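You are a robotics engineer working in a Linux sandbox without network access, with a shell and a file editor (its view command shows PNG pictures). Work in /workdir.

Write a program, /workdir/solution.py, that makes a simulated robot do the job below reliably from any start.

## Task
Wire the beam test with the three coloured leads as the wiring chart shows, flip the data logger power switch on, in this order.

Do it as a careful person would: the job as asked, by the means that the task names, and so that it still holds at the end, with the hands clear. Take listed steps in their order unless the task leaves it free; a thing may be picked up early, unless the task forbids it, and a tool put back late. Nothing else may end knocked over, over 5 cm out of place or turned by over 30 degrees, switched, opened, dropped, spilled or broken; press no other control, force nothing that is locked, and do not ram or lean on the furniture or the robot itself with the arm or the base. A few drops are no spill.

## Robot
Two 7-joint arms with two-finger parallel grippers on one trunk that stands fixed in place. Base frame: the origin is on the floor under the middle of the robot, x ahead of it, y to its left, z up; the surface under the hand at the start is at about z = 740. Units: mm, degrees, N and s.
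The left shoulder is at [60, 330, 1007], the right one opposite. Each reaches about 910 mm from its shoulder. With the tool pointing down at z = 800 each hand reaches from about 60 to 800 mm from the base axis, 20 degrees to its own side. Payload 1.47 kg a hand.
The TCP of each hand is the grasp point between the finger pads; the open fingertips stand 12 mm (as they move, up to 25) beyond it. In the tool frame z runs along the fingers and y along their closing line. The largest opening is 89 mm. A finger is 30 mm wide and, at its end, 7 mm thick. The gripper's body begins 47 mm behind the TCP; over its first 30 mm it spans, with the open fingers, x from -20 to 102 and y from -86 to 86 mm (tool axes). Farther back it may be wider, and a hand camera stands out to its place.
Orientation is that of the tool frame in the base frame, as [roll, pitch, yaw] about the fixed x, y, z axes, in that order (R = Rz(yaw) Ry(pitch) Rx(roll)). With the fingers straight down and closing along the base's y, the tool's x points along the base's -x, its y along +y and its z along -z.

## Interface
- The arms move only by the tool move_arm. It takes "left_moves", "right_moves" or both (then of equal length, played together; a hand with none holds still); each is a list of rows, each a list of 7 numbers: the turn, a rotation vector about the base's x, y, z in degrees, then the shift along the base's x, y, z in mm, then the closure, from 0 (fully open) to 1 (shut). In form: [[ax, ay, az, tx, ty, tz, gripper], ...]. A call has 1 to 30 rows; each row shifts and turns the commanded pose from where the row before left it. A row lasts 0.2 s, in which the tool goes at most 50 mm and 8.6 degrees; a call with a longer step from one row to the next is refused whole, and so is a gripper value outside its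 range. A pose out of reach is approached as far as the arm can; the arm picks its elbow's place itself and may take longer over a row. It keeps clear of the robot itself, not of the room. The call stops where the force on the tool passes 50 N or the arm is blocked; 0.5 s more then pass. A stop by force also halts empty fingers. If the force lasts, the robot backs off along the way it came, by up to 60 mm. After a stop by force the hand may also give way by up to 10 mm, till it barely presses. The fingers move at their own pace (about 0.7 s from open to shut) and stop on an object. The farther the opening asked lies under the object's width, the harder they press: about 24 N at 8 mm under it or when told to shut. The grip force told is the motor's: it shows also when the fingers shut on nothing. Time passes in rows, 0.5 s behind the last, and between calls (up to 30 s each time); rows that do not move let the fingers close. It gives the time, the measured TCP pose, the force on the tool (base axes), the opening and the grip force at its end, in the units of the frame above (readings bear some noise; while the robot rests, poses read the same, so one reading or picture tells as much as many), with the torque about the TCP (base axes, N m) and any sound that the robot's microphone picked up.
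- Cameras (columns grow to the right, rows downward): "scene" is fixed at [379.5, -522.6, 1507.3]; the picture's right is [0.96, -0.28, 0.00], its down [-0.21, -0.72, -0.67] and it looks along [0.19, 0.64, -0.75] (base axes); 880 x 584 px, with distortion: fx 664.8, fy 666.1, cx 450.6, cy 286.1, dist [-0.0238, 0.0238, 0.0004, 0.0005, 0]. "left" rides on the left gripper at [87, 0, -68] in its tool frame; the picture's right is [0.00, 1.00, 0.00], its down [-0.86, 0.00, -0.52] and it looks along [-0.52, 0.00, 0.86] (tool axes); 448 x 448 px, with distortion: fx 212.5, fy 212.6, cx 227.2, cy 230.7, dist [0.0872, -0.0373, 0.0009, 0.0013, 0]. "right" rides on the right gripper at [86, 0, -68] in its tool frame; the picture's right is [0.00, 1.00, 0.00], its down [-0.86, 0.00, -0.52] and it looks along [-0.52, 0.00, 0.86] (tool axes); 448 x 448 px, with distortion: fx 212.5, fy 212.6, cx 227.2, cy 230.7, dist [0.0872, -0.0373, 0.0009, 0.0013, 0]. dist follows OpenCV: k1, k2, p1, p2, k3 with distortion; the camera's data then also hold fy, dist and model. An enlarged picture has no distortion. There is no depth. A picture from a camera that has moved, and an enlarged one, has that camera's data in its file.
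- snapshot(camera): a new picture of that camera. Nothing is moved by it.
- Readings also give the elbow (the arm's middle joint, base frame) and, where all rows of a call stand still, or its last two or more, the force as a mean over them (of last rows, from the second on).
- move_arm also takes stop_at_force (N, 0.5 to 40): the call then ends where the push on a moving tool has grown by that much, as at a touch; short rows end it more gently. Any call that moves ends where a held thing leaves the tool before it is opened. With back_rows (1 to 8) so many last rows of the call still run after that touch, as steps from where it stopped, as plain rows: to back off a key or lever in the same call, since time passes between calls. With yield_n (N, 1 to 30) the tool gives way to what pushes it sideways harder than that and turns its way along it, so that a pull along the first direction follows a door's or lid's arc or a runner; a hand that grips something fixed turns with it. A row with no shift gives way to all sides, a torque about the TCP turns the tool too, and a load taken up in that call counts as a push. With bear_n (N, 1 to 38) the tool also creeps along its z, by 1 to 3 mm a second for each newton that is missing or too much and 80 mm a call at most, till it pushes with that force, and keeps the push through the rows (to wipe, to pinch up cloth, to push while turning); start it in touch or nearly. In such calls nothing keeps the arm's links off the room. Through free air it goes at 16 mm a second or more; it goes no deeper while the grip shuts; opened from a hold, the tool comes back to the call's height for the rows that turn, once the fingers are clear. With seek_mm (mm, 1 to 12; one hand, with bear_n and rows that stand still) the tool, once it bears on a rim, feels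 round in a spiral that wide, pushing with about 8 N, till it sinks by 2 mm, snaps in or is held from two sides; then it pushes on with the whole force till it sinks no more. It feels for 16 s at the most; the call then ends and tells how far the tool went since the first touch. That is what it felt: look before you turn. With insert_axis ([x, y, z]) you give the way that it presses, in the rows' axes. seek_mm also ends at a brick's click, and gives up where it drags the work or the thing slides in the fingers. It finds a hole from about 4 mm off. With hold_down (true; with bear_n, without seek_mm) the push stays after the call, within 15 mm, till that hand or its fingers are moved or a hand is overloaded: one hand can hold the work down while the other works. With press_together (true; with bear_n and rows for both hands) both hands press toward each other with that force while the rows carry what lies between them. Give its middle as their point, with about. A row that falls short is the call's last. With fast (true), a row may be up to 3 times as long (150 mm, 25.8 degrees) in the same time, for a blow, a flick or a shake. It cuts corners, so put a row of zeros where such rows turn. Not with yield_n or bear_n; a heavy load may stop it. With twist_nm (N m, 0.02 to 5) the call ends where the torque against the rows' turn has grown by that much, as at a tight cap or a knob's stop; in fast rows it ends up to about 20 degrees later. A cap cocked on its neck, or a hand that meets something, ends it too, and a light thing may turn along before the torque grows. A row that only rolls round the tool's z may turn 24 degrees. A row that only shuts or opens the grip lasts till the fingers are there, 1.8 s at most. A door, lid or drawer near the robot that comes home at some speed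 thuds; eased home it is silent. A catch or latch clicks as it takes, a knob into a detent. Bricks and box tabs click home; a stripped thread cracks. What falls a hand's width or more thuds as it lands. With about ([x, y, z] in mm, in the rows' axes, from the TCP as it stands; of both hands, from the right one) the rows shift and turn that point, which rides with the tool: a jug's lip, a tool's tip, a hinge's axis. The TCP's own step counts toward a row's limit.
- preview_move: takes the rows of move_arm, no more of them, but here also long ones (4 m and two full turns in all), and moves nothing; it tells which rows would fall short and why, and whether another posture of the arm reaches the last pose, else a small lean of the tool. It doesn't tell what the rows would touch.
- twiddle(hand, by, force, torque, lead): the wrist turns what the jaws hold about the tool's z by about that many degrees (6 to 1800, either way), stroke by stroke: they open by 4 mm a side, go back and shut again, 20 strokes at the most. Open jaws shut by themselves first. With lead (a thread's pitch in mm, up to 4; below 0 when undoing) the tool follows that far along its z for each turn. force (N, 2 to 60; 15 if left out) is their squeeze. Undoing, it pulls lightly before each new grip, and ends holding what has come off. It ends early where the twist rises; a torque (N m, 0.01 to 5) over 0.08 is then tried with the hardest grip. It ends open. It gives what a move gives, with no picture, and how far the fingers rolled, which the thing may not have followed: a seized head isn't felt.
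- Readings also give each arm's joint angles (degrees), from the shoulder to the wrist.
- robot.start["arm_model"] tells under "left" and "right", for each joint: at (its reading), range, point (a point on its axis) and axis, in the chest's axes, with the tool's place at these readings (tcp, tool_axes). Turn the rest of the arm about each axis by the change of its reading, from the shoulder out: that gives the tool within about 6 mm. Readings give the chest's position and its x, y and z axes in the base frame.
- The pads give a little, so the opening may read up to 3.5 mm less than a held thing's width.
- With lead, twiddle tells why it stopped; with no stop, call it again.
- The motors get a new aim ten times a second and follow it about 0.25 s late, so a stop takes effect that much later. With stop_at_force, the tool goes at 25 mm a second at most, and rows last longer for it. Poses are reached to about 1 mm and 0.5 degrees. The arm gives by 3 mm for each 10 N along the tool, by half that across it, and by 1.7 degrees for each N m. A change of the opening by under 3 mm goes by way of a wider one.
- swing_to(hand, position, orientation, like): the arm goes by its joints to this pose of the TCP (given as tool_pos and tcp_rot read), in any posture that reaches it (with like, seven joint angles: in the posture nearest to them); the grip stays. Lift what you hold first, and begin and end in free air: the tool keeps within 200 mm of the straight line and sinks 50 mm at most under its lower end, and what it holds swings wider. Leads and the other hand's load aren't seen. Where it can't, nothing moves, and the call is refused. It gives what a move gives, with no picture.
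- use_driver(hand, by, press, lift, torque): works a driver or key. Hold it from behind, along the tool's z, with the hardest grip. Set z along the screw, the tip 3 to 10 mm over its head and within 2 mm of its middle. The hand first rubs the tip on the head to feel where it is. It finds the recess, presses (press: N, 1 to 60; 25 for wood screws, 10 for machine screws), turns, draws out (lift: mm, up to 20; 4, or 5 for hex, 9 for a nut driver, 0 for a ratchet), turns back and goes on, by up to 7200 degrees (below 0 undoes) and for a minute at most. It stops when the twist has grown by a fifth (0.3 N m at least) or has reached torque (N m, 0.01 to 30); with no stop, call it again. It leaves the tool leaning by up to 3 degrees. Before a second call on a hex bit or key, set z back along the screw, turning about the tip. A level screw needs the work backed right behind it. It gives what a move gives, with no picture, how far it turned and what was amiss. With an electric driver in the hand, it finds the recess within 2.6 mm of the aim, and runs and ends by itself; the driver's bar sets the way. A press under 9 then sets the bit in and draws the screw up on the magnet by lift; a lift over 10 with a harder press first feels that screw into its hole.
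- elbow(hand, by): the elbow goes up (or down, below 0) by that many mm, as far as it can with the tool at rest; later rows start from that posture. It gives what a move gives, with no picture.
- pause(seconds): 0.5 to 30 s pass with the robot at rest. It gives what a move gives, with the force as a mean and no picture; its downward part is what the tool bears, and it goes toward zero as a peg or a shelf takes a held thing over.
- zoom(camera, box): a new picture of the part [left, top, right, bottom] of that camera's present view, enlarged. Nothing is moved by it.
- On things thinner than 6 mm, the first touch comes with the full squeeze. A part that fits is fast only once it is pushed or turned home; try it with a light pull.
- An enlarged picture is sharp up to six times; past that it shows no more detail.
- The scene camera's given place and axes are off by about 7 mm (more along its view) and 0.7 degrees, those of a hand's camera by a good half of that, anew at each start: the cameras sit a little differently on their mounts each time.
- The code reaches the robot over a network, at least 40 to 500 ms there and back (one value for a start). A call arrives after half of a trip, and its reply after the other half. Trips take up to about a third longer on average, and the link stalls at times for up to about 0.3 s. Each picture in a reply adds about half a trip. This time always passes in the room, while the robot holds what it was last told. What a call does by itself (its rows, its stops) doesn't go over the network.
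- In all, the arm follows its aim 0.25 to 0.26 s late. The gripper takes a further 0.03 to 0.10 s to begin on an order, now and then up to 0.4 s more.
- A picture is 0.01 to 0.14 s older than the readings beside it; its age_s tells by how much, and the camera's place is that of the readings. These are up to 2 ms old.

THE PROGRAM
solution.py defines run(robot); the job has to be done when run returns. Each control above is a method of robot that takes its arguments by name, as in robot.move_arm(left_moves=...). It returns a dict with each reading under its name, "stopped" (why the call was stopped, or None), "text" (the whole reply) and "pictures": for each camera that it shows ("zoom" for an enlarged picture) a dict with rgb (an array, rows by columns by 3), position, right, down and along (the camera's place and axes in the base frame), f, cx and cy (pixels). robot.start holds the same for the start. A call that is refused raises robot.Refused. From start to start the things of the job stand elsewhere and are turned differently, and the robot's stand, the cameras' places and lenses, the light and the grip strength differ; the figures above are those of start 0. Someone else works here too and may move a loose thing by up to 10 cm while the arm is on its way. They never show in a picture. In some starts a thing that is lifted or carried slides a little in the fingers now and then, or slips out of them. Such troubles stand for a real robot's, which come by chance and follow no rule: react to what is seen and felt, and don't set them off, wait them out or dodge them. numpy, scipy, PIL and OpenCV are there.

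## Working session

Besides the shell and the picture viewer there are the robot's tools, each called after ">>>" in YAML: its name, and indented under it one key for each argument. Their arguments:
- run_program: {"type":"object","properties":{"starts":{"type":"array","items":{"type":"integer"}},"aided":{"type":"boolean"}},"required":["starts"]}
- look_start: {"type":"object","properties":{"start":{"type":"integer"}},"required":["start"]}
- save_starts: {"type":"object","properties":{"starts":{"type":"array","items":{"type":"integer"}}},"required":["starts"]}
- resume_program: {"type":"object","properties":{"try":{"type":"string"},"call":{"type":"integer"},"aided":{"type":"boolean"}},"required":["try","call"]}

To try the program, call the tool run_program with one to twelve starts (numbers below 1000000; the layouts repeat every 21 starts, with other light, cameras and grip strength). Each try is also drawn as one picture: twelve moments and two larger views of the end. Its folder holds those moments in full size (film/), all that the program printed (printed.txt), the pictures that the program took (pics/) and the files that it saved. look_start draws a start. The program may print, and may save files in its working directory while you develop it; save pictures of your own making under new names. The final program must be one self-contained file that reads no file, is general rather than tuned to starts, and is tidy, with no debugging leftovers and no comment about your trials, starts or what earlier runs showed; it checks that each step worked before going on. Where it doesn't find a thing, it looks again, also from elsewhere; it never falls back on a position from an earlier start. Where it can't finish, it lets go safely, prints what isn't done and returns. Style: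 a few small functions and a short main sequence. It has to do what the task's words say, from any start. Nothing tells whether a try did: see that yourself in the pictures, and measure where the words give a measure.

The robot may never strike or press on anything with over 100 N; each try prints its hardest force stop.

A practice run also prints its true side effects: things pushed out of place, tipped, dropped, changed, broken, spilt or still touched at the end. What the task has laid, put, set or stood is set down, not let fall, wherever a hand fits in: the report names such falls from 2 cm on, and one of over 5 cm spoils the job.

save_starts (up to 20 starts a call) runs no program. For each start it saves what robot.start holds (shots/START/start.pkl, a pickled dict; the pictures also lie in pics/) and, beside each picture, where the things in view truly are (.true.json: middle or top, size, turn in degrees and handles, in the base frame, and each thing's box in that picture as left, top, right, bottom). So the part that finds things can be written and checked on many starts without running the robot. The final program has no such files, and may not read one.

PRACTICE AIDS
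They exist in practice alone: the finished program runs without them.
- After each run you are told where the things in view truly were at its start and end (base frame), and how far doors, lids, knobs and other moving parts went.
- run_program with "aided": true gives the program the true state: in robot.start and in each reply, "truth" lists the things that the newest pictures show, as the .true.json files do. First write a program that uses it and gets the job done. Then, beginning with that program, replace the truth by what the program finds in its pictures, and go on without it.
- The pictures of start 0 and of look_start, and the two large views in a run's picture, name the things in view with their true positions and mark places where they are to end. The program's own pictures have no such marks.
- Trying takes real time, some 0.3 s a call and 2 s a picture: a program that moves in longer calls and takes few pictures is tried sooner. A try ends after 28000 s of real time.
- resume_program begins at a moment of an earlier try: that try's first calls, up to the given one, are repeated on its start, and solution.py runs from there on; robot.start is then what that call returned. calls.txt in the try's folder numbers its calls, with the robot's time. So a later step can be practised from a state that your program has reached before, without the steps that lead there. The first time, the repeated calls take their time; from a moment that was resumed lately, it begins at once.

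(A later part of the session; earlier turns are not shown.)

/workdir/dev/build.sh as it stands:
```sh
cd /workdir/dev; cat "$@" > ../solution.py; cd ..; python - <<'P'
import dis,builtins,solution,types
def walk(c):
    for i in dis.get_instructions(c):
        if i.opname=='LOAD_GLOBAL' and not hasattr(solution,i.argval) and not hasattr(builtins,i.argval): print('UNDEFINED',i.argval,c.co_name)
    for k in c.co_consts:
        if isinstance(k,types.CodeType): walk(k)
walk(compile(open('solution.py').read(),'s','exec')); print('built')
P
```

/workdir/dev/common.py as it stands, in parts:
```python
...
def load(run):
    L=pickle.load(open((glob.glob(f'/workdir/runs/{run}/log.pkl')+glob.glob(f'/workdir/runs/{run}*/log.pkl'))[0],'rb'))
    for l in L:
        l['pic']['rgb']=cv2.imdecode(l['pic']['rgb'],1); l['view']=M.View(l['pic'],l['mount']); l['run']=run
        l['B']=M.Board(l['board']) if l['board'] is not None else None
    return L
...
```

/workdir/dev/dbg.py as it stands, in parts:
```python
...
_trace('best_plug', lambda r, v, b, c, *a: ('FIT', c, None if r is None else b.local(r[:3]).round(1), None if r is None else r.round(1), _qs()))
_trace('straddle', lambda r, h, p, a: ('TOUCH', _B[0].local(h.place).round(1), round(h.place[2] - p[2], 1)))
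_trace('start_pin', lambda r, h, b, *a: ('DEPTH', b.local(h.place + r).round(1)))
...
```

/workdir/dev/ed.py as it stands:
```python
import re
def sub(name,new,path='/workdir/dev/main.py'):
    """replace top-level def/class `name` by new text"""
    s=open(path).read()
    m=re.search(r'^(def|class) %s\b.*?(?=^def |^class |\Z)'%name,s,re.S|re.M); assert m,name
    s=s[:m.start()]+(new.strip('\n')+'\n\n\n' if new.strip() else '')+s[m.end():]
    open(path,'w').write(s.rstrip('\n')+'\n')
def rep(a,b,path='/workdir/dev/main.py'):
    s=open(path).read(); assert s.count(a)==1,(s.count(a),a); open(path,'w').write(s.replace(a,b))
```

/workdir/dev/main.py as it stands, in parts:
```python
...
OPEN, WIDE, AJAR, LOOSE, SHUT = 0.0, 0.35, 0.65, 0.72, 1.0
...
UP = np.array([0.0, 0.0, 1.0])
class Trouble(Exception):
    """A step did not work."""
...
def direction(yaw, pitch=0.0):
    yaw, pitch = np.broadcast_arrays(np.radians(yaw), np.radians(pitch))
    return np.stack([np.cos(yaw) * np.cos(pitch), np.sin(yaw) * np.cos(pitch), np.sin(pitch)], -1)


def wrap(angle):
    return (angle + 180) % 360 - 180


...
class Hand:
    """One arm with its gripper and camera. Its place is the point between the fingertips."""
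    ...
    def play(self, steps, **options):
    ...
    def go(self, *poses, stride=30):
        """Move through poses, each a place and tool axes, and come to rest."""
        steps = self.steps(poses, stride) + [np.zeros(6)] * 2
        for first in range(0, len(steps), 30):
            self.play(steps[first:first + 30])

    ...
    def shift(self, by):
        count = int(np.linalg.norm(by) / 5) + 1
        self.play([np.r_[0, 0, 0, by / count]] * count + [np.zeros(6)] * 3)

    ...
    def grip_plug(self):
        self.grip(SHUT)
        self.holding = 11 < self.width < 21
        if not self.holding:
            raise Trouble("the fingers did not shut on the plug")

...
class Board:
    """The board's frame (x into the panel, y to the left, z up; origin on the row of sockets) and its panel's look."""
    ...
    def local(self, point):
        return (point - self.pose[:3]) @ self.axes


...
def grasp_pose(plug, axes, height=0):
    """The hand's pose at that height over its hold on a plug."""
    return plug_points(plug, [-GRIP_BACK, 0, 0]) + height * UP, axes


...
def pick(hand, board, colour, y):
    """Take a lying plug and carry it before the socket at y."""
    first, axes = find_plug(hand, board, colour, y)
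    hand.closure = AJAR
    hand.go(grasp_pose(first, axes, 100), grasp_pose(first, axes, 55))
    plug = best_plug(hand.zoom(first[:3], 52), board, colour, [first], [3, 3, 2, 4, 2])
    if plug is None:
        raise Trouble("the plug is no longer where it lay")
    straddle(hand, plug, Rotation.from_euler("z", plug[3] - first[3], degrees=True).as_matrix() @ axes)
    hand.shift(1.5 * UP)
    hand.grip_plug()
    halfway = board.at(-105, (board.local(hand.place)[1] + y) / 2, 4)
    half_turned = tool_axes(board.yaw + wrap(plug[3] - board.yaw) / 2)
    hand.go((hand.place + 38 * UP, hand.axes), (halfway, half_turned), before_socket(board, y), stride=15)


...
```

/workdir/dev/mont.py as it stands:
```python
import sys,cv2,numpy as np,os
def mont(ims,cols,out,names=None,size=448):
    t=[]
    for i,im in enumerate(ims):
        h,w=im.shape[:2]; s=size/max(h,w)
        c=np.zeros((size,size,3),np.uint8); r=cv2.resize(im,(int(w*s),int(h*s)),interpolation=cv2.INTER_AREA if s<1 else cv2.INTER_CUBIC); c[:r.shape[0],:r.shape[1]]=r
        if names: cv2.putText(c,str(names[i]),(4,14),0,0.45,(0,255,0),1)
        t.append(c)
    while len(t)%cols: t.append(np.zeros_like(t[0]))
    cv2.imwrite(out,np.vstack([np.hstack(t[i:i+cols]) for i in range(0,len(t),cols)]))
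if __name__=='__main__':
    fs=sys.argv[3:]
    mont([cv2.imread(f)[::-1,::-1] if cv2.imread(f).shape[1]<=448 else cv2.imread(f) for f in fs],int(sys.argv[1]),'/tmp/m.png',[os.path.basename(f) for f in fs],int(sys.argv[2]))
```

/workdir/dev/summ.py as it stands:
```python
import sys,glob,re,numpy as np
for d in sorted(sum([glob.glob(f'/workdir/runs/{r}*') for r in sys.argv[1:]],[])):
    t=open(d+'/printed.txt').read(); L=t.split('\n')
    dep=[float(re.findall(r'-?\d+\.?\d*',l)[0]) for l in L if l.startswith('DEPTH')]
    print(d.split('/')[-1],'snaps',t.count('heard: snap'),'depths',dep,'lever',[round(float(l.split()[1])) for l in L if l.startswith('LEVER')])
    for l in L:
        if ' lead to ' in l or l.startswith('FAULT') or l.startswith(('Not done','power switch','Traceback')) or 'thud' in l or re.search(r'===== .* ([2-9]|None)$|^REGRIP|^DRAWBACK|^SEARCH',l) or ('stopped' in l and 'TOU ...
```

>>> run_program:
  starts: [8017,6011,5007,9001,9103,9205,9307,9409]
  aided: true

```text
start 8017: the program ran to its end; ended at 886 s after 581 calls; force stops 0; side effects: none; picture: runs/016_start8017/film.png
truly, at the start (base frame, mm): red signal lead middle [625.0, 185.0, 755.0]; red plug middle [637.0, 312.0, 759.0], turned -38.0 degrees; red plug middle [638.0, 58.0, 759.0], turned -142.0 degrees; blue signal lead middle [625.0, -155.0, 755.0]; blue plug middle [637.0, -28.0, 759.0], turned -38.0 degrees; blue plug middle [638.0, -282.0, 759.0], turned -142.0 degrees; yellow signal lead middle [546.0, 12.0, 754.0]; yellow plug middle [555.0, 261.0, 759.0], turned 0.0 degrees; yellow plug middle [555.0, -231.0, 759.0], turned 180.0 degrees; data logger power switch middle [686.0, -245.0, 783.0], turned to -0.0 degrees (shut 0.0, open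 44.0)
truly, at the end (base frame, mm): red signal lead middle [660.0, 141.0, 774.0]; red plug middle [697.0, 195.0, 794.0], turned -91.0 degrees; red plug middle [697.0, 81.0, 794.0], turned -90.0 degrees; blue signal lead middle [656.0, -66.0, 780.0]; blue plug middle [697.0, 9.0, 794.0], turned -90.0 degrees; blue plug middle [696.0, -140.0, 794.0], turned -90.0 degrees; yellow signal lead middle [625.0, 73.0, 772.0]; yellow plug middle [697.0, 275.0, 794.0], turned -90.0 degrees; yellow plug middle [697.0, -90.0, 794.0], turned -90.0 degrees; data logger power switch middle [686.0, -257.0, 783.0], turned to 44.0 degrees (shut 0.0, open 44.0); beam test board middle [641.0, 15.0, 813.0], turned -90.0 degrees; folded blue t-shirt middle [842.0, -449.0, 779.0], turned 91.0 degrees; green t-shirt middle [860.0, -449.0, 801.0], its own corners (two of the hem, then the upper outer ends) [[740.0, -473.0, 802.0], [742.0, -408.0, 799.0], [828.0, -379.0, 799.0], [827.0, -522.0, 801.0]], the middle of its top edge [734.0, -452.0, 797.0], 27% lying open
truly, parts that move: data logger power switch turns from 0 (shut) to 44 (open) degrees: -0 at the start, -0 to 44 on the way, 44 at the end
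                                                                                                                                                                                                                                                                                                                                                                                                                                                                                                                                                                                                                                                                                                                                                                                                                                                                                                                                                                                                                                                                                                                                                                                                                                                                                                                                                                                                                                                                                                                                                                                                                                                                                                                                                                                                                                                                                                                                                                                                                                                                                                                                                                                                                                                                                                                                                                                                                                                                                                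                                                                                                  .

start 6011: the program ran to its end; ended at 1252 s after 899 calls; force stops 0; side effects: none; picture: runs/016_start6011/film.png
truly, at the start (base frame, mm): red signal lead middle [625.0, 185.0, 755.0]; red plug middle [637.0, 312.0, 759.0], turned -38.0 degrees; red plug middle [638.0, 58.0, 759.0], turned -142.0 degrees; blue signal lead middle [625.0, -155.0, 755.0]; blue plug middle [637.0, -28.0, 759.0], turned -38.0 degrees; blue plug middle [638.0, -282.0, 759.0], turned -142.0 degrees; yellow signal lead middle [546.0, 12.0, 754.0]; yellow plug middle [555.0, 261.0, 759.0], turned 0.0 degrees; yellow plug middle [555.0, -231.0, 759.0], turned 180.0 degrees; data logger power switch middle [686.0, -245.0, 783.0], turned to -0.0 degrees (shut 0.0, open 44.0); beam test board middle [640.0, 15.0, 813.0], turned -90.0 degrees; folded blue t-shirt middle [842.0, -449.0, 779.0], turned 91.0 degrees; green t-shirt middle [860.0, -449.0, 801.0], its own corners (two of the hem, then the upper outer ends) [[740.0, -473.0, 802.0], [742.0, -408.0, 799.0], [828.0, -379.0, 799.0], [827.0, -522.0, 801.0]], the middle of its top edge [734.0, -452.0, 797.0], 27% lying open; folded blue t-shirt middle [849.0, -454.0, 758.0], turned 89.0 degrees; shirt board middle [845.0, -450.0, 744.0], turned -90.0 degrees
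truly, at the end (base frame, mm): red signal lead middle [660.0, 140.0, 777.0]; red plug middle [696.0, 195.0, 794.0], turned -90.0 degrees; red plug middle [696.0, 81.0, 794.0], turned -90.0 degrees; blue signal lead middle [654.0, -66.0, 778.0]; blue plug middle [696.0, 9.0, 794.0], turned -90.0 degrees; blue plug middle [696.0, -140.0, 794.0], turned -90.0 degrees; yellow signal lead middle [600.0, 83.0, 771.0]; yellow plug middle [696.0, 275.0, 794.0], turned -90.0 degrees; yellow plug middle [695.0, -90.0, 794.0], turned -90.0 degrees; data logger power switch middle [686.0, -257.0, 783.0], turned to 44.0 degrees (shut 0.0, open 44.0); beam test board middle [640.0, 15.0, 813.0], turned -90.0 degrees; folded blue t-shirt middle [842.0, -449.0, 779.0], turned 91.0 degrees; green t-shirt middle [860.0, -449.0, 801.0], its own corners (two of the hem, then the upper outer ends) [[740.0, -473.0, 802.0], [742.0, -408.0, 799.0], [828.0, -379.0, 799.0], [827.0, -522.0, 801.0]], the middle of its top edge [734.0, -452.0, 797.0], 27% lying open
truly, parts that move: data logger power switch turns from 0 (shut) to 44 (open) degrees: -0 at the start, -0 to 44 on the way, 44 at the end
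                                                                                                                                                                                                                                                                                                                                                                                                                                                                                                                                                                                                                                                                                                                                                                                                                                                                                                                                                                                                                                                                                                                                                                                                                                                                                                                                                                                                                                                                                                                                                                                                                                                                                                                                                                                                                                                                                                                                                                                                                                                                                                                                                                                                                                                                                                                                                                                                                                                                                                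                                                                                                  .

start 5007: the program ran to its end; ended at 468 s after 309 calls; force stops 0; side effects: none; picture: runs/016_start5007/film.png
truly, at the start (base frame, mm): red signal lead middle [628.0, 144.0, 755.0]; red plug middle [643.0, 270.0, 759.0], turned -40.0 degrees; red plug middle [638.0, 17.0, 759.0], turned -143.0 degrees; blue signal lead middle [621.0, -197.0, 755.0]; blue plug middle [636.0, -70.0, 759.0], turned -40.0 degrees; blue plug middle [631.0, -323.0, 759.0], turned -143.0 degrees; yellow signal lead middle [545.0, -28.0, 754.0]; yellow plug middle [560.0, 221.0, 759.0], turned -1.0 degrees; yellow plug middle [549.0, -271.0, 759.0], turned 179.0 degrees; data logger power switch middle [680.0, -288.0, 783.0], turned to -0.0 degrees (shut 0.0, open 44.0); beam test board middle [640.0, -27.0, 813.0], turned -91.0 degrees
truly, at the end (base frame, mm): red signal lead middle [663.0, 98.0, 777.0]; red plug middle [700.0, 152.0, 794.0], turned -91.0 degrees; red plug middle [697.0, 38.0, 794.0], turned -91.0 degrees; blue signal lead middle [652.0, -107.0, 777.0]; blue plug middle [695.0, -34.0, 794.0], turned -91.0 degrees; blue plug middle [692.0, -183.0, 794.0], turned -91.0 degrees; yellow signal lead middle [601.0, 45.0, 770.0]; yellow plug middle [701.0, 232.0, 794.0], turned -91.0 degrees; yellow plug middle [693.0, -133.0, 794.0], turned -91.0 degrees; data logger power switch middle [680.0, -299.0, 783.0], turned to 44.0 degrees (shut 0.0, open 44.0); beam test board middle [640.0, -27.0, 813.0], turned -91.0 degrees
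truly, parts that move: data logger power switch turns from 0 (shut) to 44 (open) degrees: -0 at the start, -0 to 44 on the way, 44 at the end
                                                                                                                                                                                                                                                                                                                                                                                                                                                                                                                                                                                                                                                                                                                                                                                                                                                                                                                                                                                                                                                                                                                                                                                                                                                                                                                                                                                                                                                                                                                                                                                                                                                                                                                                                                                                                                                                                                                                                                                                                                                                                                                                                                                                                                                                                                                                                 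                                                                                                                                                                                                                                                 .

start 9001: the program ran to its end; ended at 458 s after 285 calls; force stops 0; side effects: none; picture: runs/016_start9001/film.png
truly, at the start (base frame, mm): red signal lead middle [613.0, 284.0, 755.0]; red plug middle [623.0, 412.0, 759.0], turned -38.0 degrees; red plug middle [627.0, 158.0, 759.0], turned -141.0 degrees; blue signal lead middle [618.0, -56.0, 755.0]; blue plug middle [628.0, 72.0, 759.0], turned -38.0 degrees; blue plug middle [633.0, -182.0, 759.0], turned -141.0 degrees; yellow signal lead middle [536.0, 110.0, 754.0]; yellow plug middle [541.0, 359.0, 759.0], turned 1.0 degrees; yellow plug middle [550.0, -133.0, 759.0], turned -179.0 degrees; data logger power switch middle [681.0, -145.0, 783.0], turned to -0.0 degrees (shut 0.0, open 44.0); beam test board middle [630.0, 115.0, 813.0], turned -89.0 degrees
truly, at the end (base frame, mm): red signal lead middle [648.0, 240.0, 778.0]; red plug middle [683.0, 296.0, 794.0], turned -89.0 degrees; red plug middle [685.0, 181.0, 794.0], turned -89.0 degrees; blue signal lead middle [646.0, 34.0, 777.0]; blue plug middle [686.0, 110.0, 794.0], turned -89.0 degrees; blue plug middle [688.0, -39.0, 794.0], turned -89.0 degrees; yellow signal lead middle [589.0, 185.0, 770.0]; yellow plug middle [682.0, 375.0, 794.0], turned -89.0 degrees; yellow plug middle [688.0, 11.0, 794.0], turned -89.0 degrees; data logger power switch middle [681.0, -156.0, 783.0], turned to 44.0 degrees (shut 0.0, open 44.0); beam test board middle [630.0, 115.0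, 813.0], turned -89.0 degrees; folded blue t-shirt middle [842.0, -349.0, 779.0], turned 91.0 degrees; green t-shirt middle [860.0, -349.0, 801.0], its own corners (two of the hem, then the upper outer ends) [[740.0, -373.0, 802.0], [742.0, -308.0, 799.0], [828.0, -279.0, 799.0], [827.0, -422.0, 801.0]], the middle of its top edge [734.0, -352.0, 797.0], 27% lying open; folded blue t-shirt middle [849.0, -354.0, 758.0], turned 89.0 degrees; shirt board middle [845.0, -350.0, 744.0], turned -90.0 degrees
truly, parts that move: data logger power switch turns from 0 (shut) to 44 (open) degrees: -0 at the start, -0 to 44 on the way, 44 at the end
                                                                                                                                                                                                                                                                                                                                                                                                                                                                                                                                                                                                                                                                                                                                                                                                                                                                                                                                                                                                                                                                                                                                                                                                                                                                                                                                                                                                                                                                                                                                                                                                                                                                                                                                                                                                                   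                                                                                                                                                                                                                                                                                                                                                                                                                                                                                                                                                                                                                                                                                                                                                                               .

start 9103: the program ran to its end; ended at 505 s after 333 calls; force stops 0; side effects: none; picture: runs/016_start9103/film.png
truly, at the start (base frame, mm): red signal lead middle [625.0, 135.0, 755.0]; red plug middle [637.0, 262.0, 759.0], turned -38.0 degrees; red plug middle [638.0, 8.0, 759.0], turned -142.0 degrees; blue signal lead middle [625.0, -205.0, 755.0]; blue plug middle [637.0, -78.0, 759.0], turned -38.0 degrees; blue plug middle [638.0, -332.0, 759.0], turned -142.0 degrees; yellow signal lead middle [546.0, -38.0, 754.0]; yellow plug middle [555.0, 211.0, 759.0], turned 0.0 degrees; yellow plug middle [555.0, -281.0, 759.0], turned 180.0 degrees; data logger power switch middle [686.0, -295.0, 783.0], turned to -0.0 degrees (shut 0.0, open 44.0)
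truly, at the end (base frame, mm): red signal lead middle [660.0, 90.0, 776.0]; red plug middle [696.0, 145.0, 794.0], turned -90.0 degrees; red plug middle [696.0, 31.0, 794.0], turned -90.0 degrees; blue signal lead middle [652.0, -115.0, 775.0]; blue plug middle [696.0, -41.0, 794.0], turned -90.0 degrees; blue plug middle [695.0, -190.0, 794.0], turned -90.0 degrees; yellow signal lead middle [600.0, 35.0, 770.0]; yellow plug middle [696.0, 225.0, 794.0], turned -90.0 degrees; yellow plug middle [696.0, -140.0, 794.0], turned -90.0 degrees; data logger power switch middle [686.0, -307.0, 783.0], turned to 44.0 degrees (shut 0.0, open 44.0); beam test board middle [640.0, -35.0, 813.0], turned -90.0 degrees
truly, parts that move: data logger power switch turns from 0 (shut) to 44 (open) degrees: -0 at the start, -0 to 44 on the way, 44 at the end
                                                                                                                                                                                                                                                                                                                                                                                                                                                                                                                                                                                                                                                                                                                                                                                                                                                                                                                                                                                                                                                                                                                                                                                                                                                                                                                                                                                                                                                                                                                                                                                                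                                                                                                                                                                                                                                                                                                                                                                                                                                                                                                                                                                                                                                                                                                                                                                                                                                                                                                                                                                                                  .

start 9205: the program ran to its end; ended at 685 s after 364 calls; force stops 0; side effects: none; picture: runs/016_start9205/film.png
truly, at the start (base frame, mm): red signal lead middle [630.0, 132.0, 755.0]; red plug middle [642.0, 259.0, 759.0], turned -38.0 degrees; red plug middle [642.0, 6.0, 759.0], turned -142.0 degrees; blue signal lead middle [630.0, -208.0, 755.0]; blue plug middle [642.0, -81.0, 759.0], turned -38.0 degrees; blue plug middle [643.0, -334.0, 759.0], turned -142.0 degrees; yellow signal lead middle [550.0, -41.0, 754.0]; yellow plug middle [559.0, 208.0, 759.0], turned 0.0 degrees; yellow plug middle [560.0, -284.0, 759.0], turned -180.0 degrees; data logger power switch middle [691.0, -298.0, 783.0], turned to -0.0 degrees (shut 0.0, open 44.0)
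truly, at the end (base frame, mm): red signal lead middle [669.0, 87.0, 777.0]; red plug middle [706.0, 142.0, 794.0], turned -90.0 degrees; red plug middle [705.0, 28.0, 794.0], turned -90.0 degrees; blue signal lead middle [663.0, -119.0, 779.0]; blue plug middle [704.0, -44.0, 794.0], turned -90.0 degrees; blue plug middle [704.0, -193.0, 794.0], turned -90.0 degrees; yellow signal lead middle [610.0, 32.0, 770.0]; yellow plug middle [706.0, 222.0, 794.0], turned -90.0 degrees; yellow plug middle [705.0, -143.0, 794.0], turned -90.0 degrees; data logger power switch middle [694.0, -310.0, 783.0], turned to 44.0 degrees (shut 0.0, open 44.0); beam test board middle [649.0, -38.0, 813.0], turned -90.0 degrees
truly, parts that move: data logger power switch turns from 0 (shut) to 44 (open) degrees: -0 at the start, -0 to 44 on the way, 44 at the end
                                                                                                                                                                                                                                                                                                                                                                                                                                                                                                                                                                                                                                                                                                                                                                                                                                                                                                                                                                                                                                                                                                                                                                                                                                                                                                                                                                                                                                                                                                                                                                                                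                                                                                                                                                                                                                                                                                                                                                                                                                                                                                                                                                                                                                                                                                                                                                                                                                                                                                                                                                                                                  .

start 9307: the program ran to its end; ended at 648 s after 427 calls; force stops 0; side effects: none; picture: runs/016_start9307/film.png
truly, at the start (base frame, mm): red signal lead middle [616.0, 236.0, 755.0]; red plug middle [628.0, 363.0, 759.0], turned -38.0 degrees; red plug middle [629.0, 110.0, 759.0], turned -142.0 degrees; blue signal lead middle [617.0, -104.0, 755.0]; blue plug middle [629.0, 23.0, 759.0], turned -38.0 degrees; blue plug middle [629.0, -230.0, 759.0], turned -142.0 degrees; yellow signal lead middle [537.0, 63.0, 754.0]; yellow plug middle [546.0, 312.0, 759.0], turned 0.0 degrees; yellow plug middle [547.0, -180.0, 759.0], turned -180.0 degrees; data logger power switch middle [678.0, -194.0, 783.0], turned to -0.0 degrees (shut 0.0, open 44.0); beam test board middle [631.0, 66.0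, 813.0], turned -90.0 degrees
truly, at the end (base frame, mm): red signal lead middle [654.0, 192.0, 779.0]; red plug middle [690.0, 247.0, 794.0], turned -90.0 degrees; red plug middle [691.0, 133.0, 794.0], turned -89.0 degrees; blue signal lead middle [653.0, -14.0, 781.0]; blue plug middle [692.0, 61.0, 794.0], turned -90.0 degrees; blue plug middle [694.0, -88.0, 794.0], turned -89.0 degrees; yellow signal lead middle [595.0, 137.0, 769.0]; yellow plug middle [689.0, 327.0, 794.0], turned -89.0 degrees; yellow plug middle [693.0, -38.0, 794.0], turned -90.0 degrees; data logger power switch middle [685.0, -204.0, 783.0], turned to 44.0 degrees (shut 0.0, open 44.0); beam test board middle [636.0, 67.0, 813.0], turned -89.0 degrees; folded blue t-shirt middle [842.0, -399.0, 779.0], turned 91.0 degrees; green t-shirt middle [860.0, -399.0, 801.0], its own corners (two of the hem, then the upper outer ends) [[740.0, -423.0, 802.0], [742.0, -358.0, 799.0], [828.0, -329.0, 799.0], [827.0, -472.0, 801.0]], the middle of its top edge [734.0, -402.0, 797.0], 27% lying open; folded blue t-shirt middle [849.0, -404.0, 758.0], turned 89.0 degrees
truly, parts that move: data logger power switch turns from 0 (shut) to 44 (open) degrees: -0 at the start, -0 to 44 on the way, 44 at the end
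                                                                                                                                                                                                                                                                                                                                                                                                                                                                                                                                                                                                                                                                                                                                                                                                                                                                                                                                                                                                                                                                                                                                                                                                                                                                                                                                                                                                                                                                                                                                                                                                                                                                                                                                                                                                                                                                                                                                                                                                                                                                                                                                                                                                                                                                                                                                                                                                                                                                                                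                                                                                                  .

start 9409: the program ran to its end; ended at 1832 s after 1313 calls; force stops 0; side effects: none; picture: runs/016_start9409/film.png
truly, at the start (base frame, mm): red signal lead middle [625.0, 185.0, 755.0]; red plug middle [637.0, 312.0, 759.0], turned -38.0 degrees; red plug middle [638.0, 58.0, 759.0], turned -142.0 degrees; blue signal lead middle [625.0, -155.0, 755.0]; blue plug middle [637.0, -28.0, 759.0], turned -38.0 degrees; blue plug middle [638.0, -282.0, 759.0], turned -142.0 degrees; yellow signal lead middle [546.0, 12.0, 754.0]; yellow plug middle [555.0, 261.0, 759.0], turned 0.0 degrees; yellow plug middle [555.0, -231.0, 759.0], turned 180.0 degrees; data logger power switch middle [686.0, -245.0, 783.0], turned to -0.0 degrees (shut 0.0, open 44.0)
truly, at the end (base frame, mm): red signal lead middle [660.0, 140.0, 780.0]; red plug middle [696.0, 195.0, 794.0], turned -90.0 degrees; red plug middle [696.0, 81.0, 794.0], turned -90.0 degrees; blue signal lead middle [654.0, -66.0, 778.0]; blue plug middle [695.0, 9.0, 794.0], turned -90.0 degrees; blue plug middle [696.0, -140.0, 794.0], turned -90.0 degrees; yellow signal lead middle [538.0, 36.0, 762.0]; yellow plug middle [533.0, 269.0, 760.0], turned -14.0 degrees; yellow plug middle [695.0, -90.0, 794.0], turned -90.0 degrees; data logger power switch middle [686.0, -245.0, 783.0], turned to 0.0 degrees (shut 0.0, open 44.0); beam test board middle [640.0, 15.0, 813.0], turned -90.0 degrees; folded blue t-shirt middle [842.0, -449.0, 779.0], turned 91.0 degrees; green t-shirt middle [860.0, -449.0, 801.0], its own corners (two of the hem, then the upper outer ends) [[740.0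, -473.0, 802.0], [742.0, -408.0, 799.0], [828.0, -379.0, 799.0], [827.0, -522.0, 801.0]], the middle of its top edge [734.0, -452.0, 797.0], 27% lying open
truly, parts that move: data logger power switch turns from 0 (shut) to 44 (open) degrees: -0 at the start, -0 to -0 on the way, 0 at the end
                                                                                                                                                                                                                                                                                                                                                                                                                                                                                                                                                                                                                                                                                                                                                                                                                                                                                                                                                                                                                                                                                                                                                                                                                                                                                                                                                                                                                                                                                                                                                                                                                                                                                                                                                                                                                                                                                                                                                                                                                                                                                                                                                                                     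                                                                                                                                                                                                                                                                                                                                                                                                             .
```

```bash
cd /workdir/dev; for s in 9409 6011 8017 9205 9307; do python summ.py 016_start$s | cut -c1-130 | grep -v "FAULT board\|SEARCH" | uniq -c | head -42; done
```

```text
      1 016_start9409 snaps 5 depths [12.2, 12.5, 13.3, 13.8, 12.9] lever []
      1      FAULT slip pick 10 12
      1      red lead to TIP: the plug slipped out of the fingers
      1      red lead to TIP: the fingers did not shut on the plug
      1      FAULT skew 14.287975160523018 -3.5684475014879027
      2      red lead to TIP: the fingers did not shut on the plug
      1      FAULT skew -3.3950508154969112 7.9178743680321
      2      red lead to TIP: the fingers did not shut on the plug
      1      ===== red TIP None
      1      FAULT skew 3.973605999842537 3.333501785533967
      1      yellow lead to FORCE: the fingers did not shut on the plug
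      1      FAULT skew -5.56159519498823 -0.03470920548820189
      3      yellow lead to FORCE: the fingers did not shut on the plug
      1      FAULT skew 9.679670197279378 -0.1358297112224225
      2      yellow lead to FORCE: the fingers did not shut on the plug
      1      ===== yellow FORCE None
      1      FAULT skew 9.49841425819297 -6.0340562153141875
      2      yellow lead to FORCE: the fingers did not shut on the plug
      1      FAULT plug [-34.1  -41.54   0.  ]
      1      yellow lead to FORCE: the plug is no longer where it lay
      1      FAULT skew -1.7503451875065341 -0.40896031771716146
      2      yellow lead to FORCE: the fingers did not shut on the plug
      1      FAULT plug [-8.52 32.65  0.  ]
      1      yellow lead to FORCE: the plug is no longer where it lay
      1      ===== yellow FORCE None
      3      red lead to TIP: the fingers did not shut on the plug
      1      FAULT skew 14.580656305810916 -0.4388074678238123
      1      red lead to TIP: the fingers did not shut on the plug
      1      FAULT skew 15.420719186588801 6.368282538203113
      2      red lead to TIP: the fingers did not shut on the plug
      1      ===== red TIP None
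      1      FAULT skew -3.14534370985817 8.654637132533477
      3      yellow lead to FORCE: the fingers did not shut on the plug
      1      FAULT skew 13.051770178400186 -2.0804346271914262
      2      yellow lead to FORCE: the fingers did not shut on the plug
      1      FAULT plug [-13.26  -8.     0.  ]
      1      yellow lead to FORCE: the fingers did not shut on the plug
      1      ===== yellow FORCE None
      5      red lead to TIP: the fingers did not shut on the plug
      1      FAULT plug [-24.13  13.02   0.  ]
      1      red lead to TIP: the plug is no longer where it lay
      1      ===== red TIP None
      1 016_start6011 snaps 6 depths [12.1, 13.0, 13.1, 13.7, 13.8, 12.0] lever [-24, 24]
      1      FAULT plug [-35.25 -28.94   0.  ]
      1      red lead to TIP: the plug is no longer where it lay
      1      FAULT plug [ -2.73 -22.53   0.  ]
      1      red lead to TIP: the plug is no longer where it lay
      1      FAULT slip pick 10 12
      1      red lead to TIP: the plug slipped out of the fingers
      1      FAULT skew 10.823465658466205 4.053180615029589
      3      red lead to TIP: the fingers did not shut on the plug
      1      ===== red TIP None
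      1      FAULT plug [-19.76 -38.9    0.  ]
      1      blue lead to OUT: the plug is no longer where it lay
      1      ===== blue OUT 2
      1      FAULT slip pick 6 13
      1      blue lead to CH 2: the plug slipped out of the fingers
      1      ===== blue CH 2 2
      2      yellow lead to FORCE: the fingers did not shut on the plug
      1      FAULT skew 13.118478491024 -6.982488984234456
      4      yellow lead to FORCE: the fingers did not shut on the plug
      1      ===== yellow FORCE None
      1      FAULT slip start_pin 3 9
      1      yellow lead to CH 1: the plug slipped out of the fingers
      1      FAULT plug [-32.08   9.13   0.  ]
      1      yellow lead to CH 1: the plug is no longer where it lay
      6      DRAWBACK
      1      yellow lead to CH 1: the pin does not enter the socket
      1      ===== yellow CH 1 4
      1      yellow lead to FORCE: the fingers did not shut on the plug
      1      FAULT skew 13.78158808578089 -5.226650080158567
      5      yellow lead to FORCE: the fingers did not shut on the plug
      1      ===== yellow FORCE None
      1      FAULT skew 7.817941903971887 -1.9647274742497132
      1 016_start8017 snaps 6 depths [13.2, 13.2, 13.7, 12.6, 12.5, 11.8] lever [-24, 24]
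      1      FAULT slip pick 7 12
      1      red lead to TIP: the plug slipped out of the fingers
      1      red lead to TIP: the fingers did not shut on the plug
      1      FAULT skew 8.464670973671392 -0.4184752226761681
      1      red lead to TIP: the fingers did not shut on the plug
      1      FAULT skew -5.541349368923863 -1.940163489021149
      3      red lead to TIP: the fingers did not shut on the plug
      1      ===== red TIP None
      1      FAULT slip start_pin 2 3
      1      blue lead to OUT: the plug slipped out of the fingers
      1      FAULT slip pick 10 10
      1      blue lead to OUT: the plug slipped out of the fingers
      1      FAULT skew -0.9119578926003902 -5.363191765308294
      1      ===== blue OUT 3
      1      FAULT slip pick 12 13
      1      blue lead to CH 2: the plug slipped out of the fingers
      1      ===== blue CH 2 2
      1      FAULT skew 7.639794389280617 7.27211126119713
      1      FAULT slip aim 3 7
      1      yellow lead to FORCE: the plug slipped out of the fingers
      1      ===== yellow FORCE 2
      1      FAULT skew -7.817047481262924 0.07119763385802891
      1      FAULT short
      1      REGRIP
      1      ===== red TIP 2
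      1 016_start9205 snaps 6 depths [13.5, 12.0, 11.8, 11.2, 11.9, 13.8] lever [-24, 26]
      1      FAULT slip start_pin 1 3
      1      red lead to IN: the plug slipped out of the fingers
      1      FAULT slip pick 6 10
      1      red lead to IN: the plug slipped out of the fingers
      1      FAULT skew -5.12439120741272 7.504358727286855
      1      REGRIP
      1      ===== red IN 4
      1      DRAWBACK
      1 016_start9307 snaps 6 depths [12.4, 13.3, 12.0, 13.8, 11.5, 13.5] lever [-24, 26]
      1      FAULT slip start_pin 7 9
      1      red lead to IN: the plug slipped out of the fingers
      1      FAULT skew 15.76149809193366 -1.8885882058301675
      1      FAULT slip pick 5 11
      1      red lead to IN: the plug slipped out of the fingers
      1      ===== red IN 3
      1      FAULT skew 12.100735453028502 2.7317544089687154
      1      FAULT slip start_pin 2 9
      1      red lead to TIP: the plug slipped out of the fingers
      1      FAULT skew 12.619498088060237 3.080681072452352
      1      ===== red TIP 2
      1      FAULT slip pick 8 13
      1      blue lead to CH 2: the plug slipped out of the fingers
      1      ===== blue CH 2 2
      1      FAULT skew -0.8887495435457478 6.482471149529816
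      1      FAULT slip aim 3 3
      1      yellow lead to CH 1: the plug slipped out of the fingers
      1      REGRIP
      1      ===== yellow CH 1 3
```

```bash
cd /workdir/dev && cat > t11.py <<'E'
from common import *
import re
ims=[];names=[]
for run in ('016_start9409','016_start6011','016_start8017'):
    L={l['n']:l for l in load(run)}; last=None; ns=[]
    for l in open(f'/workdir/runs/{run}/printed.txt'):
        m=re.match(r'(\d+) zoom zoom<pick',l)
        if m: last=int(m.group(1))
        if 'did not shut' in l: ns.append(last)
    for n in (ns[0],ns[min(4,len(ns)-2)],ns[-1]): ims.append(L[n]['view'].rgb[::-1,::-1,::-1]); names.append(run[9:]+' '+str(n))
mont(ims,3,'/tmp/m.png',names,330)
E
python t11.py; n=$(grep -n -m1 "did not shut" ../runs/016_start9409/printed.txt | cut -d: -f1); sed -n "$((n-16)),$((n))p" ../runs/016_start9409/printed.txt | cut -c1-170 | sed 's/ q \[[^]]*\]//'
```

```text
102 158.2 L go<pick<new [569.2, 249.4, 836.4] 64 F [0.5, 0.5, 0.8] w 31.0
103 zoom zoom<pick<new r(575 266 760 67 -4) r(696 81 794 0 0) b(638 -28 760 52 0) b(638 -282 760 -52 0) y(550 263 760 89 0) y(555 -231 760 -90 0) B(640 15 813 0 -90)
FIT red [-128.8  242.   -33.4] [571.3 257.2 761.4  64.7  -5. ] [0.6 0.6]
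104 160.1 L go<straddle<pick [567.6, 250.5, 800.0] 65 F [0.0, -0.6, 0.5] w 31.0
105 161.9 L feel<straddle<pick [567.5, 250.4, 793.3] 65 F [0.0, 0.0, 0.5] w 31.0 stopped in row 6 (left hand): TOUCH
106 163.1 L grip<straddle<pick [567.5, 250.4, 793.3] 65 F [0.3, 0.6, 0.3] w 57.8
107 164.3 L go<straddle<pick [568.1, 250.9, 800.8] 65 F [0.2, 0.4, 0.4] w 57.8
108 165.5 L grip<straddle<pick [568.1, 250.9, 800.7] 65 F [0.2, 0.3, -0.2] w 30.7
109 167.4 L feel<straddle<pick [568.1, 250.5, 793.6] 65 F [0.2, -0.1, 0.6] w 30.7 stopped in row 6 (left hand): TOUCH
110 168.8 L grip<straddle<pick [568.1, 250.4, 793.6] 65 F [-0.3, 0.5, 0.3] w 57.5
111 169.9 L go<straddle<pick [568.1, 250.5, 800.7] 65 F [0.7, -0.4, -0.4] w 57.5
112 171.2 L grip<straddle<pick [567.3, 250.3, 800.6] 65 F [-1.2, -0.1, -0.3] w 30.8
113 172.9 L feel<straddle<pick [568.1, 250.2, 793.4] 65 F [-0.4, 0.2, -0.1] w 30.8 stopped in row 6 (left hand): TOUCH
TOUCH [-130.4  238.4  -22.6] 10.8
114 174.3 L shift<pick<new [568.1, 250.2, 794.4] 65 F [-0.2, 0.6, 0.7] w 30.8
115 175.8 L grip<grip_plug<pick [568.1, 250.2, 794.4] 65 F [0.1, -0.3, -0.2] w 0.1
red lead to TIP: the fingers did not shut on the plug
```

View /tmp/m.png

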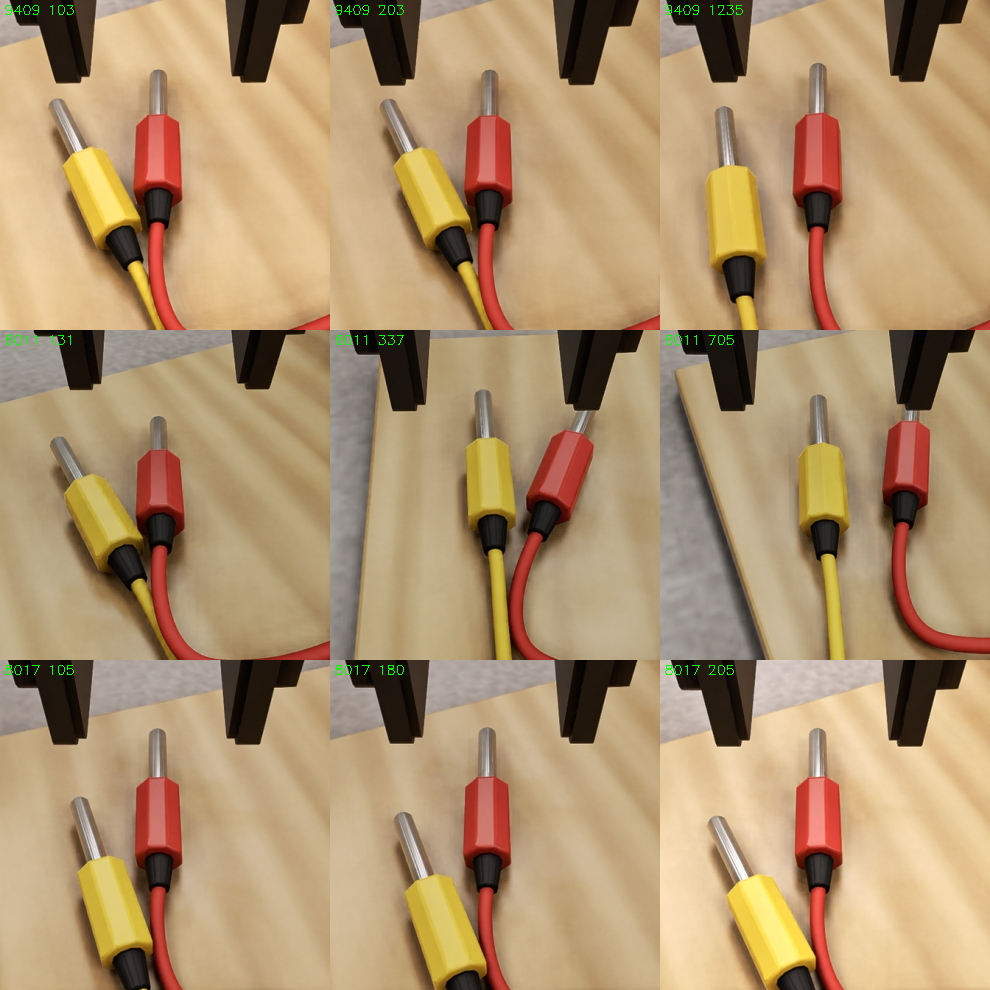

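```bash
cd /workdir/dev && cat > x1.py <<'E'

np.set_printoptions(suppress=True, precision=2)
def run(robot):
    robot.start["pictures"] = {"left": robot.snapshot(camera="left")["pictures"]["left"]}
    h = Hand(robot, "left"); h.closure = AJAR
    def show(tag):
        r = robot.snapshot(camera="left")
        print(tag, h.place, h.force, h.reply['left_moment'], h.reply['stopped'], *['%s(%d %d %d %d)' % (t['name'][0], *t['centre'], wrap(t['yaw'] + 90)) for t in r.get('truth') or [] if 'plug' in t['name'] and t['centre'][1] > 150])
    show('start')
    h.play([np.zeros(6)] * 6, bear_n=5); show('bear')
    side = np.cross(h.force, h.reply['left_moment']) @ h.axes[:, 1] / (h.force @ h.force); print('side', side * 1000, h.axes[:, 1])
    for k in range(3):
        h.play([np.r_[0, 0, 0, 2 * np.sign(side) * h.axes[:, 1]]] * 4, bear_n=5); show('drag')
    h.shift(15 * UP); show('up')
E
bash build.sh main.py x1.py; grep -n "^10[3-7]" ../runs/016_start9409/calls.txt | head -5 | cut -c1-150
```

```text
built
103:103 158.2 s zoom
104:104 160.1 s move_arm
105:105 161.9 s move_arm
106:106 163.1 s move_arm
107:107 164.3 s move_arm
```

>>> resume_program:
  try: "016_start9409"
  call: 105
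  aided: true

```text
start 9409: the program ran to its end; ended at 171 s after 12 calls; force stops 0; side effects: none; picture: runs/017_start9409/film.png
truly, at the start (base frame, mm): red signal lead middle [625.0, 185.0, 755.0]; red plug middle [637.0, 312.0, 759.0], turned -38.0 degrees; red plug middle [638.0, 58.0, 759.0], turned -142.0 degrees; blue signal lead middle [625.0, -155.0, 755.0]; blue plug middle [637.0, -28.0, 759.0], turned -38.0 degrees; blue plug middle [638.0, -282.0, 759.0], turned -142.0 degrees; yellow signal lead middle [546.0, 12.0, 754.0]; yellow plug middle [555.0, 261.0, 759.0], turned 0.0 degrees; yellow plug middle [555.0, -231.0, 759.0], turned 180.0 degrees; data logger power switch middle [686.0, -245.0, 783.0], turned to -0.0 degrees (shut 0.0, open 44.0)
truly, at the end (base frame, mm): red signal lead middle [603.0, 161.0, 770.0]; red plug middle [562.0, 272.0, 760.0], turned -24.0 degrees; red plug middle [696.0, 81.0, 794.0], turned -90.0 degrees; blue signal lead middle [625.0, -155.0, 755.0]; blue plug middle [638.0, -28.0, 760.0], turned -38.0 degrees; blue plug middle [638.0, -282.0, 760.0], turned -142.0 degrees; yellow signal lead middle [540.0, 13.0, 754.0]; yellow plug middle [538.0, 266.0, 760.0], turned -4.0 degrees; yellow plug middle [555.0, -231.0, 760.0], turned 180.0 degrees; data logger power switch middle [686.0, -245.0, 783.0], turned to 0.0 degrees (shut 0.0, open 44.0); beam test board middle [640.0, 15.0, 813.0], turned -90.0 degrees; red t-shirt middle [886.0, 385.0, 751.0], its own corners (two of the hem, then the upper outer ends) [[862.0, 505.0, 753.0], [927.0, 503.0, 749.0], [956.0, 417.0, 749.0], [813.0, 418.0, 751.0]], the middle of its top edge [883.0, 510.0, 748.0], 28% lying open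; folded blue t-shirt middle [842.0, -449.0, 779.0], turned 91.0 degrees
truly, parts that move: data logger power switch turns from 0 (shut) to 44 (open) degrees: -0 at the start, -0 to -0 on the way, 0 at the end
start [568.95 253.76 772.02] [-0.1 -0.1  0.3] [-0.02, 0.03, 0.02] stopped in row 6 (left hand): the force on the tool changed by as much as was asked; the commanded pose now lies on the row's line, as far along as the tool got r(575 266 760 67) y(551 263 759 89)
bear [570.14 253.72 771.61] [-1.7 -1.   5. ] [-0.06, 0.1, 0.0] None r(575 266 760 67) y(551 263 759 89)
side 11.171175677675887 [-0.9   0.43  0.  ]
drag [563.08 258.14 770.02] [-0.5 -2.1  3.1] [-0.03, 0.06, 0.01] None r(575 266 760 64) y(549 264 759 89)
drag [556.28 261.94 767.12] [ 0.7 -0.3  1.9] [-0.01, -0.06, 0.0] None r(572 268 760 59) y(547 265 759 81)
drag [549.95 265.26 766.62] [ 1.5 -1.1  3.5] [-0.06, -0.12, 0.03] None r(564 272 759 63) y(541 266 759 84)
up [548.72 266.28 779.72] [1. 0. 0.] [0.01, 0.02, 0.02] None r(562 272 760 66) y(538 266 760 86)
```

```bash
cd /workdir/dev && cat > /tmp/e.py <<'E'
import sys,re; sys.path.insert(0,'/workdir/dev')
from ed import *
sub('straddle','''
def straddle(hand, board, plug, axes):
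    """Lower the fingers on both sides of a lying plug. Where they land on something, they slide in lengthwise."""
    place = grasp_pose(plug, axes)[0]
    above = place + 22 * UP
    hand.go((above, axes), stride=15)
    for along in (0, 35, -40, 60, -65):
        offset = along * direction(plug[3])
        if along:
            if board.local(place + offset)[0] > max(board.local(place)[0], -70):
                continue
            hand.go((np.r_[hand.place[:2], above[2]], axes), (above + offset, axes), stride=15)
        hand.feel(place + offset - 5 * UP - hand.place, 3)
        if hand.place[2] < plug[2] + 5:
            hand.shift(max(1.5, plug[2] - hand.place[2]) * UP)
            if along:
                hand.feel(-offset, 6)
            return
    raise Trouble("something beside the plug is in the fingers' way")
''')
rep("""    straddle(hand, plug, Rotation.from_euler("z", plug[3] - first[3], degrees=True).as_matrix() @ axes)
    hand.shift(1.5 * UP)
""","""    straddle(hand, board, plug, Rotation.from_euler("z", plug[3] - first[3], degrees=True).as_matrix() @ axes)
""")
rep("lambda r, h, p, a: ('TOUCH'","lambda r, h, b, p, a: ('TOUCH'",'/workdir/dev/dbg.py')
E
python /tmp/e.py; cat > x1.py <<'E'

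np.set_printoptions(suppress=True, precision=1)
def run(robot):
    robot.start["pictures"] = {"left": robot.snapshot(camera="left")["pictures"]["left"]}
    h = Hand(robot, "left"); h.closure = AJAR
    def show(tag):
        r = robot.snapshot(camera="left")
        T = [t for t in r.get('truth') or [] if 'plug' in t['name'] and t['centre'][1] > 150]
        print(tag, h.place, h.force, h.width, *['%s(%d %d %d %d)' % (t['name'][0], *t['centre'], wrap(t['yaw'] + 90)) for t in T])
        return T
    t = min(show('start'), key=lambda t: np.linalg.norm((t['centre'] - 14.5 * direction(t['yaw'] + 90) - h.place)[:2]))
    yaw = wrap(t['yaw'] + 90); plug = np.r_[t['centre'] - 10.5 * direction(yaw), yaw, 0]
    f = Hand.feel
    def feel(s, *a):
        r = f(s, *a); show('feel %s' % r); return r
    Hand.feel = feel
    straddle(h, Board([700, 15, 794.5, 0]), plug, h.axes); h.grip_plug(); show('grip')
    h.go((h.place + 38 * UP, h.axes)); show('lift')
E
bash build.sh main.py x1.py; grep -B1 -h "^\(337\|705\) zoom" ../runs/016_start6011/printed.txt | cut -c1-60;  grep -B1 -h "^105 zoom" ../runs/016_start8017/printed.txt | cut -c1-60
```

```text
built
336 477.1 L go<pick<new [544.1, 246.1, 834.1] 86 F [-0.2, 0.
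337 zoom zoom<pick<new r(571 266 759 64 0) r(696 81 794 0 0)
--
704 981.0 L go<pick<new [532.8, 249.6, 836.6] 70 F [-0.4, -0
705 zoom zoom<pick<new r(571 267 760 60 0) r(696 81 794 0 0)
104 167.5 L go<pick<new [573.4, 267.7, 837.1] 71 F [0.0, -0.
105 zoom zoom<pick<new r(580 286 760 72 0) r(696 81 794 0 0)
```

>>> resume_program:
  try: "016_start9409"
  call: 102
  aided: true

```text
start 9409: the program ran to its end; ended at 176 s after 15 calls; force stops 0; side effects: bt red a is still touched; picture: runs/018_start9409/film.png
truly, at the start (base frame, mm): red signal lead middle [625.0, 185.0, 755.0]; red plug middle [637.0, 312.0, 759.0], turned -38.0 degrees; red plug middle [638.0, 58.0, 759.0], turned -142.0 degrees; blue signal lead middle [625.0, -155.0, 755.0]; blue plug middle [637.0, -28.0, 759.0], turned -38.0 degrees; blue plug middle [638.0, -282.0, 759.0], turned -142.0 degrees; yellow signal lead middle [546.0, 12.0, 754.0]; yellow plug middle [555.0, 261.0, 759.0], turned 0.0 degrees; yellow plug middle [555.0, -231.0, 759.0], turned 180.0 degrees; data logger power switch middle [686.0, -245.0, 783.0], turned to -0.0 degrees (shut 0.0, open 44.0)
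truly, at the end (base frame, mm): red signal lead middle [611.0, 160.0, 787.0]; red plug middle [574.0, 266.0, 797.0], turned -26.0 degrees; red plug middle [696.0, 81.0, 794.0], turned -90.0 degrees; blue signal lead middle [625.0, -155.0, 755.0]; blue plug middle [638.0, -28.0, 760.0], turned -38.0 degrees; blue plug middle [638.0, -282.0, 760.0], turned -142.0 degrees; yellow signal lead middle [543.0, 8.0, 754.0]; yellow plug middle [533.0, 252.0, 759.0], turned 12.0 degrees; yellow plug middle [555.0, -231.0, 760.0], turned 180.0 degrees; data logger power switch middle [686.0, -245.0, 783.0], turned to 0.0 degrees (shut 0.0, open 44.0); beam test board middle [640.0, 15.0, 813.0], turned -90.0 degrees; red t-shirt middle [886.0, 385.0, 751.0], its own corners (two of the hem, then the upper outer ends) [[862.0, 505.0, 753.0], [927.0, 503.0, 749.0], [956.0, 417.0, 749.0], [813.0, 418.0, 751.0]], the middle of its top edge [883.0, 510.0, 748.0], 28% lying open; wiring chart middle [898.0, -47.0, 873.0], turned -92.0 degrees; folded blue t-shirt middle [842.0, -449.0, 779.0], turned 91.0 degrees
truly, parts that move: data logger power switch turns from 0 (shut) to 44 (open) degrees: -0 at the start, -0 to -0 on the way, 0 at the end
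start [570.3 252.8 815.3] [ 0.  -0.3 -0.2] 31.2 r(575 266 760 67) y(550 263 760 89)
feel True [569.7 252.9 771.9] [-0.6  0.1  0.8] 31.2 r(575 266 760 66) y(550 263 759 89)
feel True [583.  285.5 757.9] [-0.5 -0.8  0.8] 30.3 r(575 266 760 66) y(550 263 760 89)
feel False [568.4 252.9 759.9] [ 0.3  0.2 -0.3] 30.7 r(574 266 760 60) y(533 252 759 102)
grip [568.4 252.9 759.8] [-0.4  0.7 -0.5] 14.6 r(575 266 760 64) y(533 252 759 102)
lift [567.4 252.8 797.7] [-0.1  0.3 -0.6] 14.6 r(574 266 797 64) y(533 252 759 102)
```

>>> resume_program:
  try: "016_start8017"
  call: 104
  aided: true

```text
start 8017: the program ran to its end; ended at 187 s after 15 calls; force stops 0; side effects: bt red a is still touched; picture: runs/019_start8017/film.png
truly, at the start (base frame, mm): red signal lead middle [625.0, 185.0, 755.0]; red plug middle [637.0, 312.0, 759.0], turned -38.0 degrees; red plug middle [638.0, 58.0, 759.0], turned -142.0 degrees; blue signal lead middle [625.0, -155.0, 755.0]; blue plug middle [637.0, -28.0, 759.0], turned -38.0 degrees; blue plug middle [638.0, -282.0, 759.0], turned -142.0 degrees; yellow signal lead middle [546.0, 12.0, 754.0]; yellow plug middle [555.0, 261.0, 759.0], turned 0.0 degrees; yellow plug middle [555.0, -231.0, 759.0], turned 180.0 degrees; data logger power switch middle [686.0, -245.0, 783.0], turned to -0.0 degrees (shut 0.0, open 44.0)
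truly, at the end (base frame, mm): red signal lead middle [618.0, 167.0, 788.0]; red plug middle [579.0, 287.0, 797.0], turned -19.0 degrees; red plug middle [696.0, 81.0, 794.0], turned -90.0 degrees; blue signal lead middle [625.0, -155.0, 755.0]; blue plug middle [638.0, -28.0, 760.0], turned -38.0 degrees; blue plug middle [638.0, -282.0, 760.0], turned -142.0 degrees; yellow signal lead middle [545.0, 12.0, 754.0]; yellow plug middle [547.0, 260.0, 759.0], turned 6.0 degrees; yellow plug middle [555.0, -231.0, 760.0], turned 180.0 degrees; data logger power switch middle [686.0, -245.0, 783.0], turned to 0.0 degrees (shut 0.0, open 44.0); beam test board middle [640.0, 15.0, 813.0], turned -90.0 degrees; red t-shirt middle [886.0, 385.0, 751.0], its own corners (two of the hem, then the upper outer ends) [[862.0, 505.0, 753.0], [927.0, 503.0, 749.0], [956.0, 417.0, 749.0], [813.0, 418.0, 751.0]], the middle of its top edge [883.0, 510.0, 748.0], 28% lying open; wiring chart middle [895.0, 9.0, 873.0], turned -88.0 degrees; folded blue t-shirt middle [842.0, -449.0, 779.0], turned 91.0 degrees
truly, parts that move: data logger power switch turns from 0 (shut) to 44 (open) degrees: -0 at the start, -0 to -0 on the way, 0 at the end
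start [574.6 271.3 816. ] [ 0.5  0.4 -0.3] 30.9 r(580 286 760 72) y(555 261 760 90)
feel True [577.  272.6 772.5] [-0.8  1.2 -0.1] 30.9 r(580 286 760 72) y(555 261 759 90)
feel True [586.3 306.1 757.9] [-0.3  1.   0.5] 30.1 r(580 286 760 72) y(555 261 760 90)
feel False [575.2 273.6 760.2] [-0.5 -0.2  1.1] 30.8 r(580 286 760 71) y(547 260 759 96)
grip [576.1 273.7 760.3] [-1.  -0.5 -0.1] 14.9 r(580 286 760 71) y(547 260 759 96)
lift [575.  274.3 798. ] [ 0.5  0.5 -0.2] 14.9 r(579 287 797 71) y(547 260 759 96)
```

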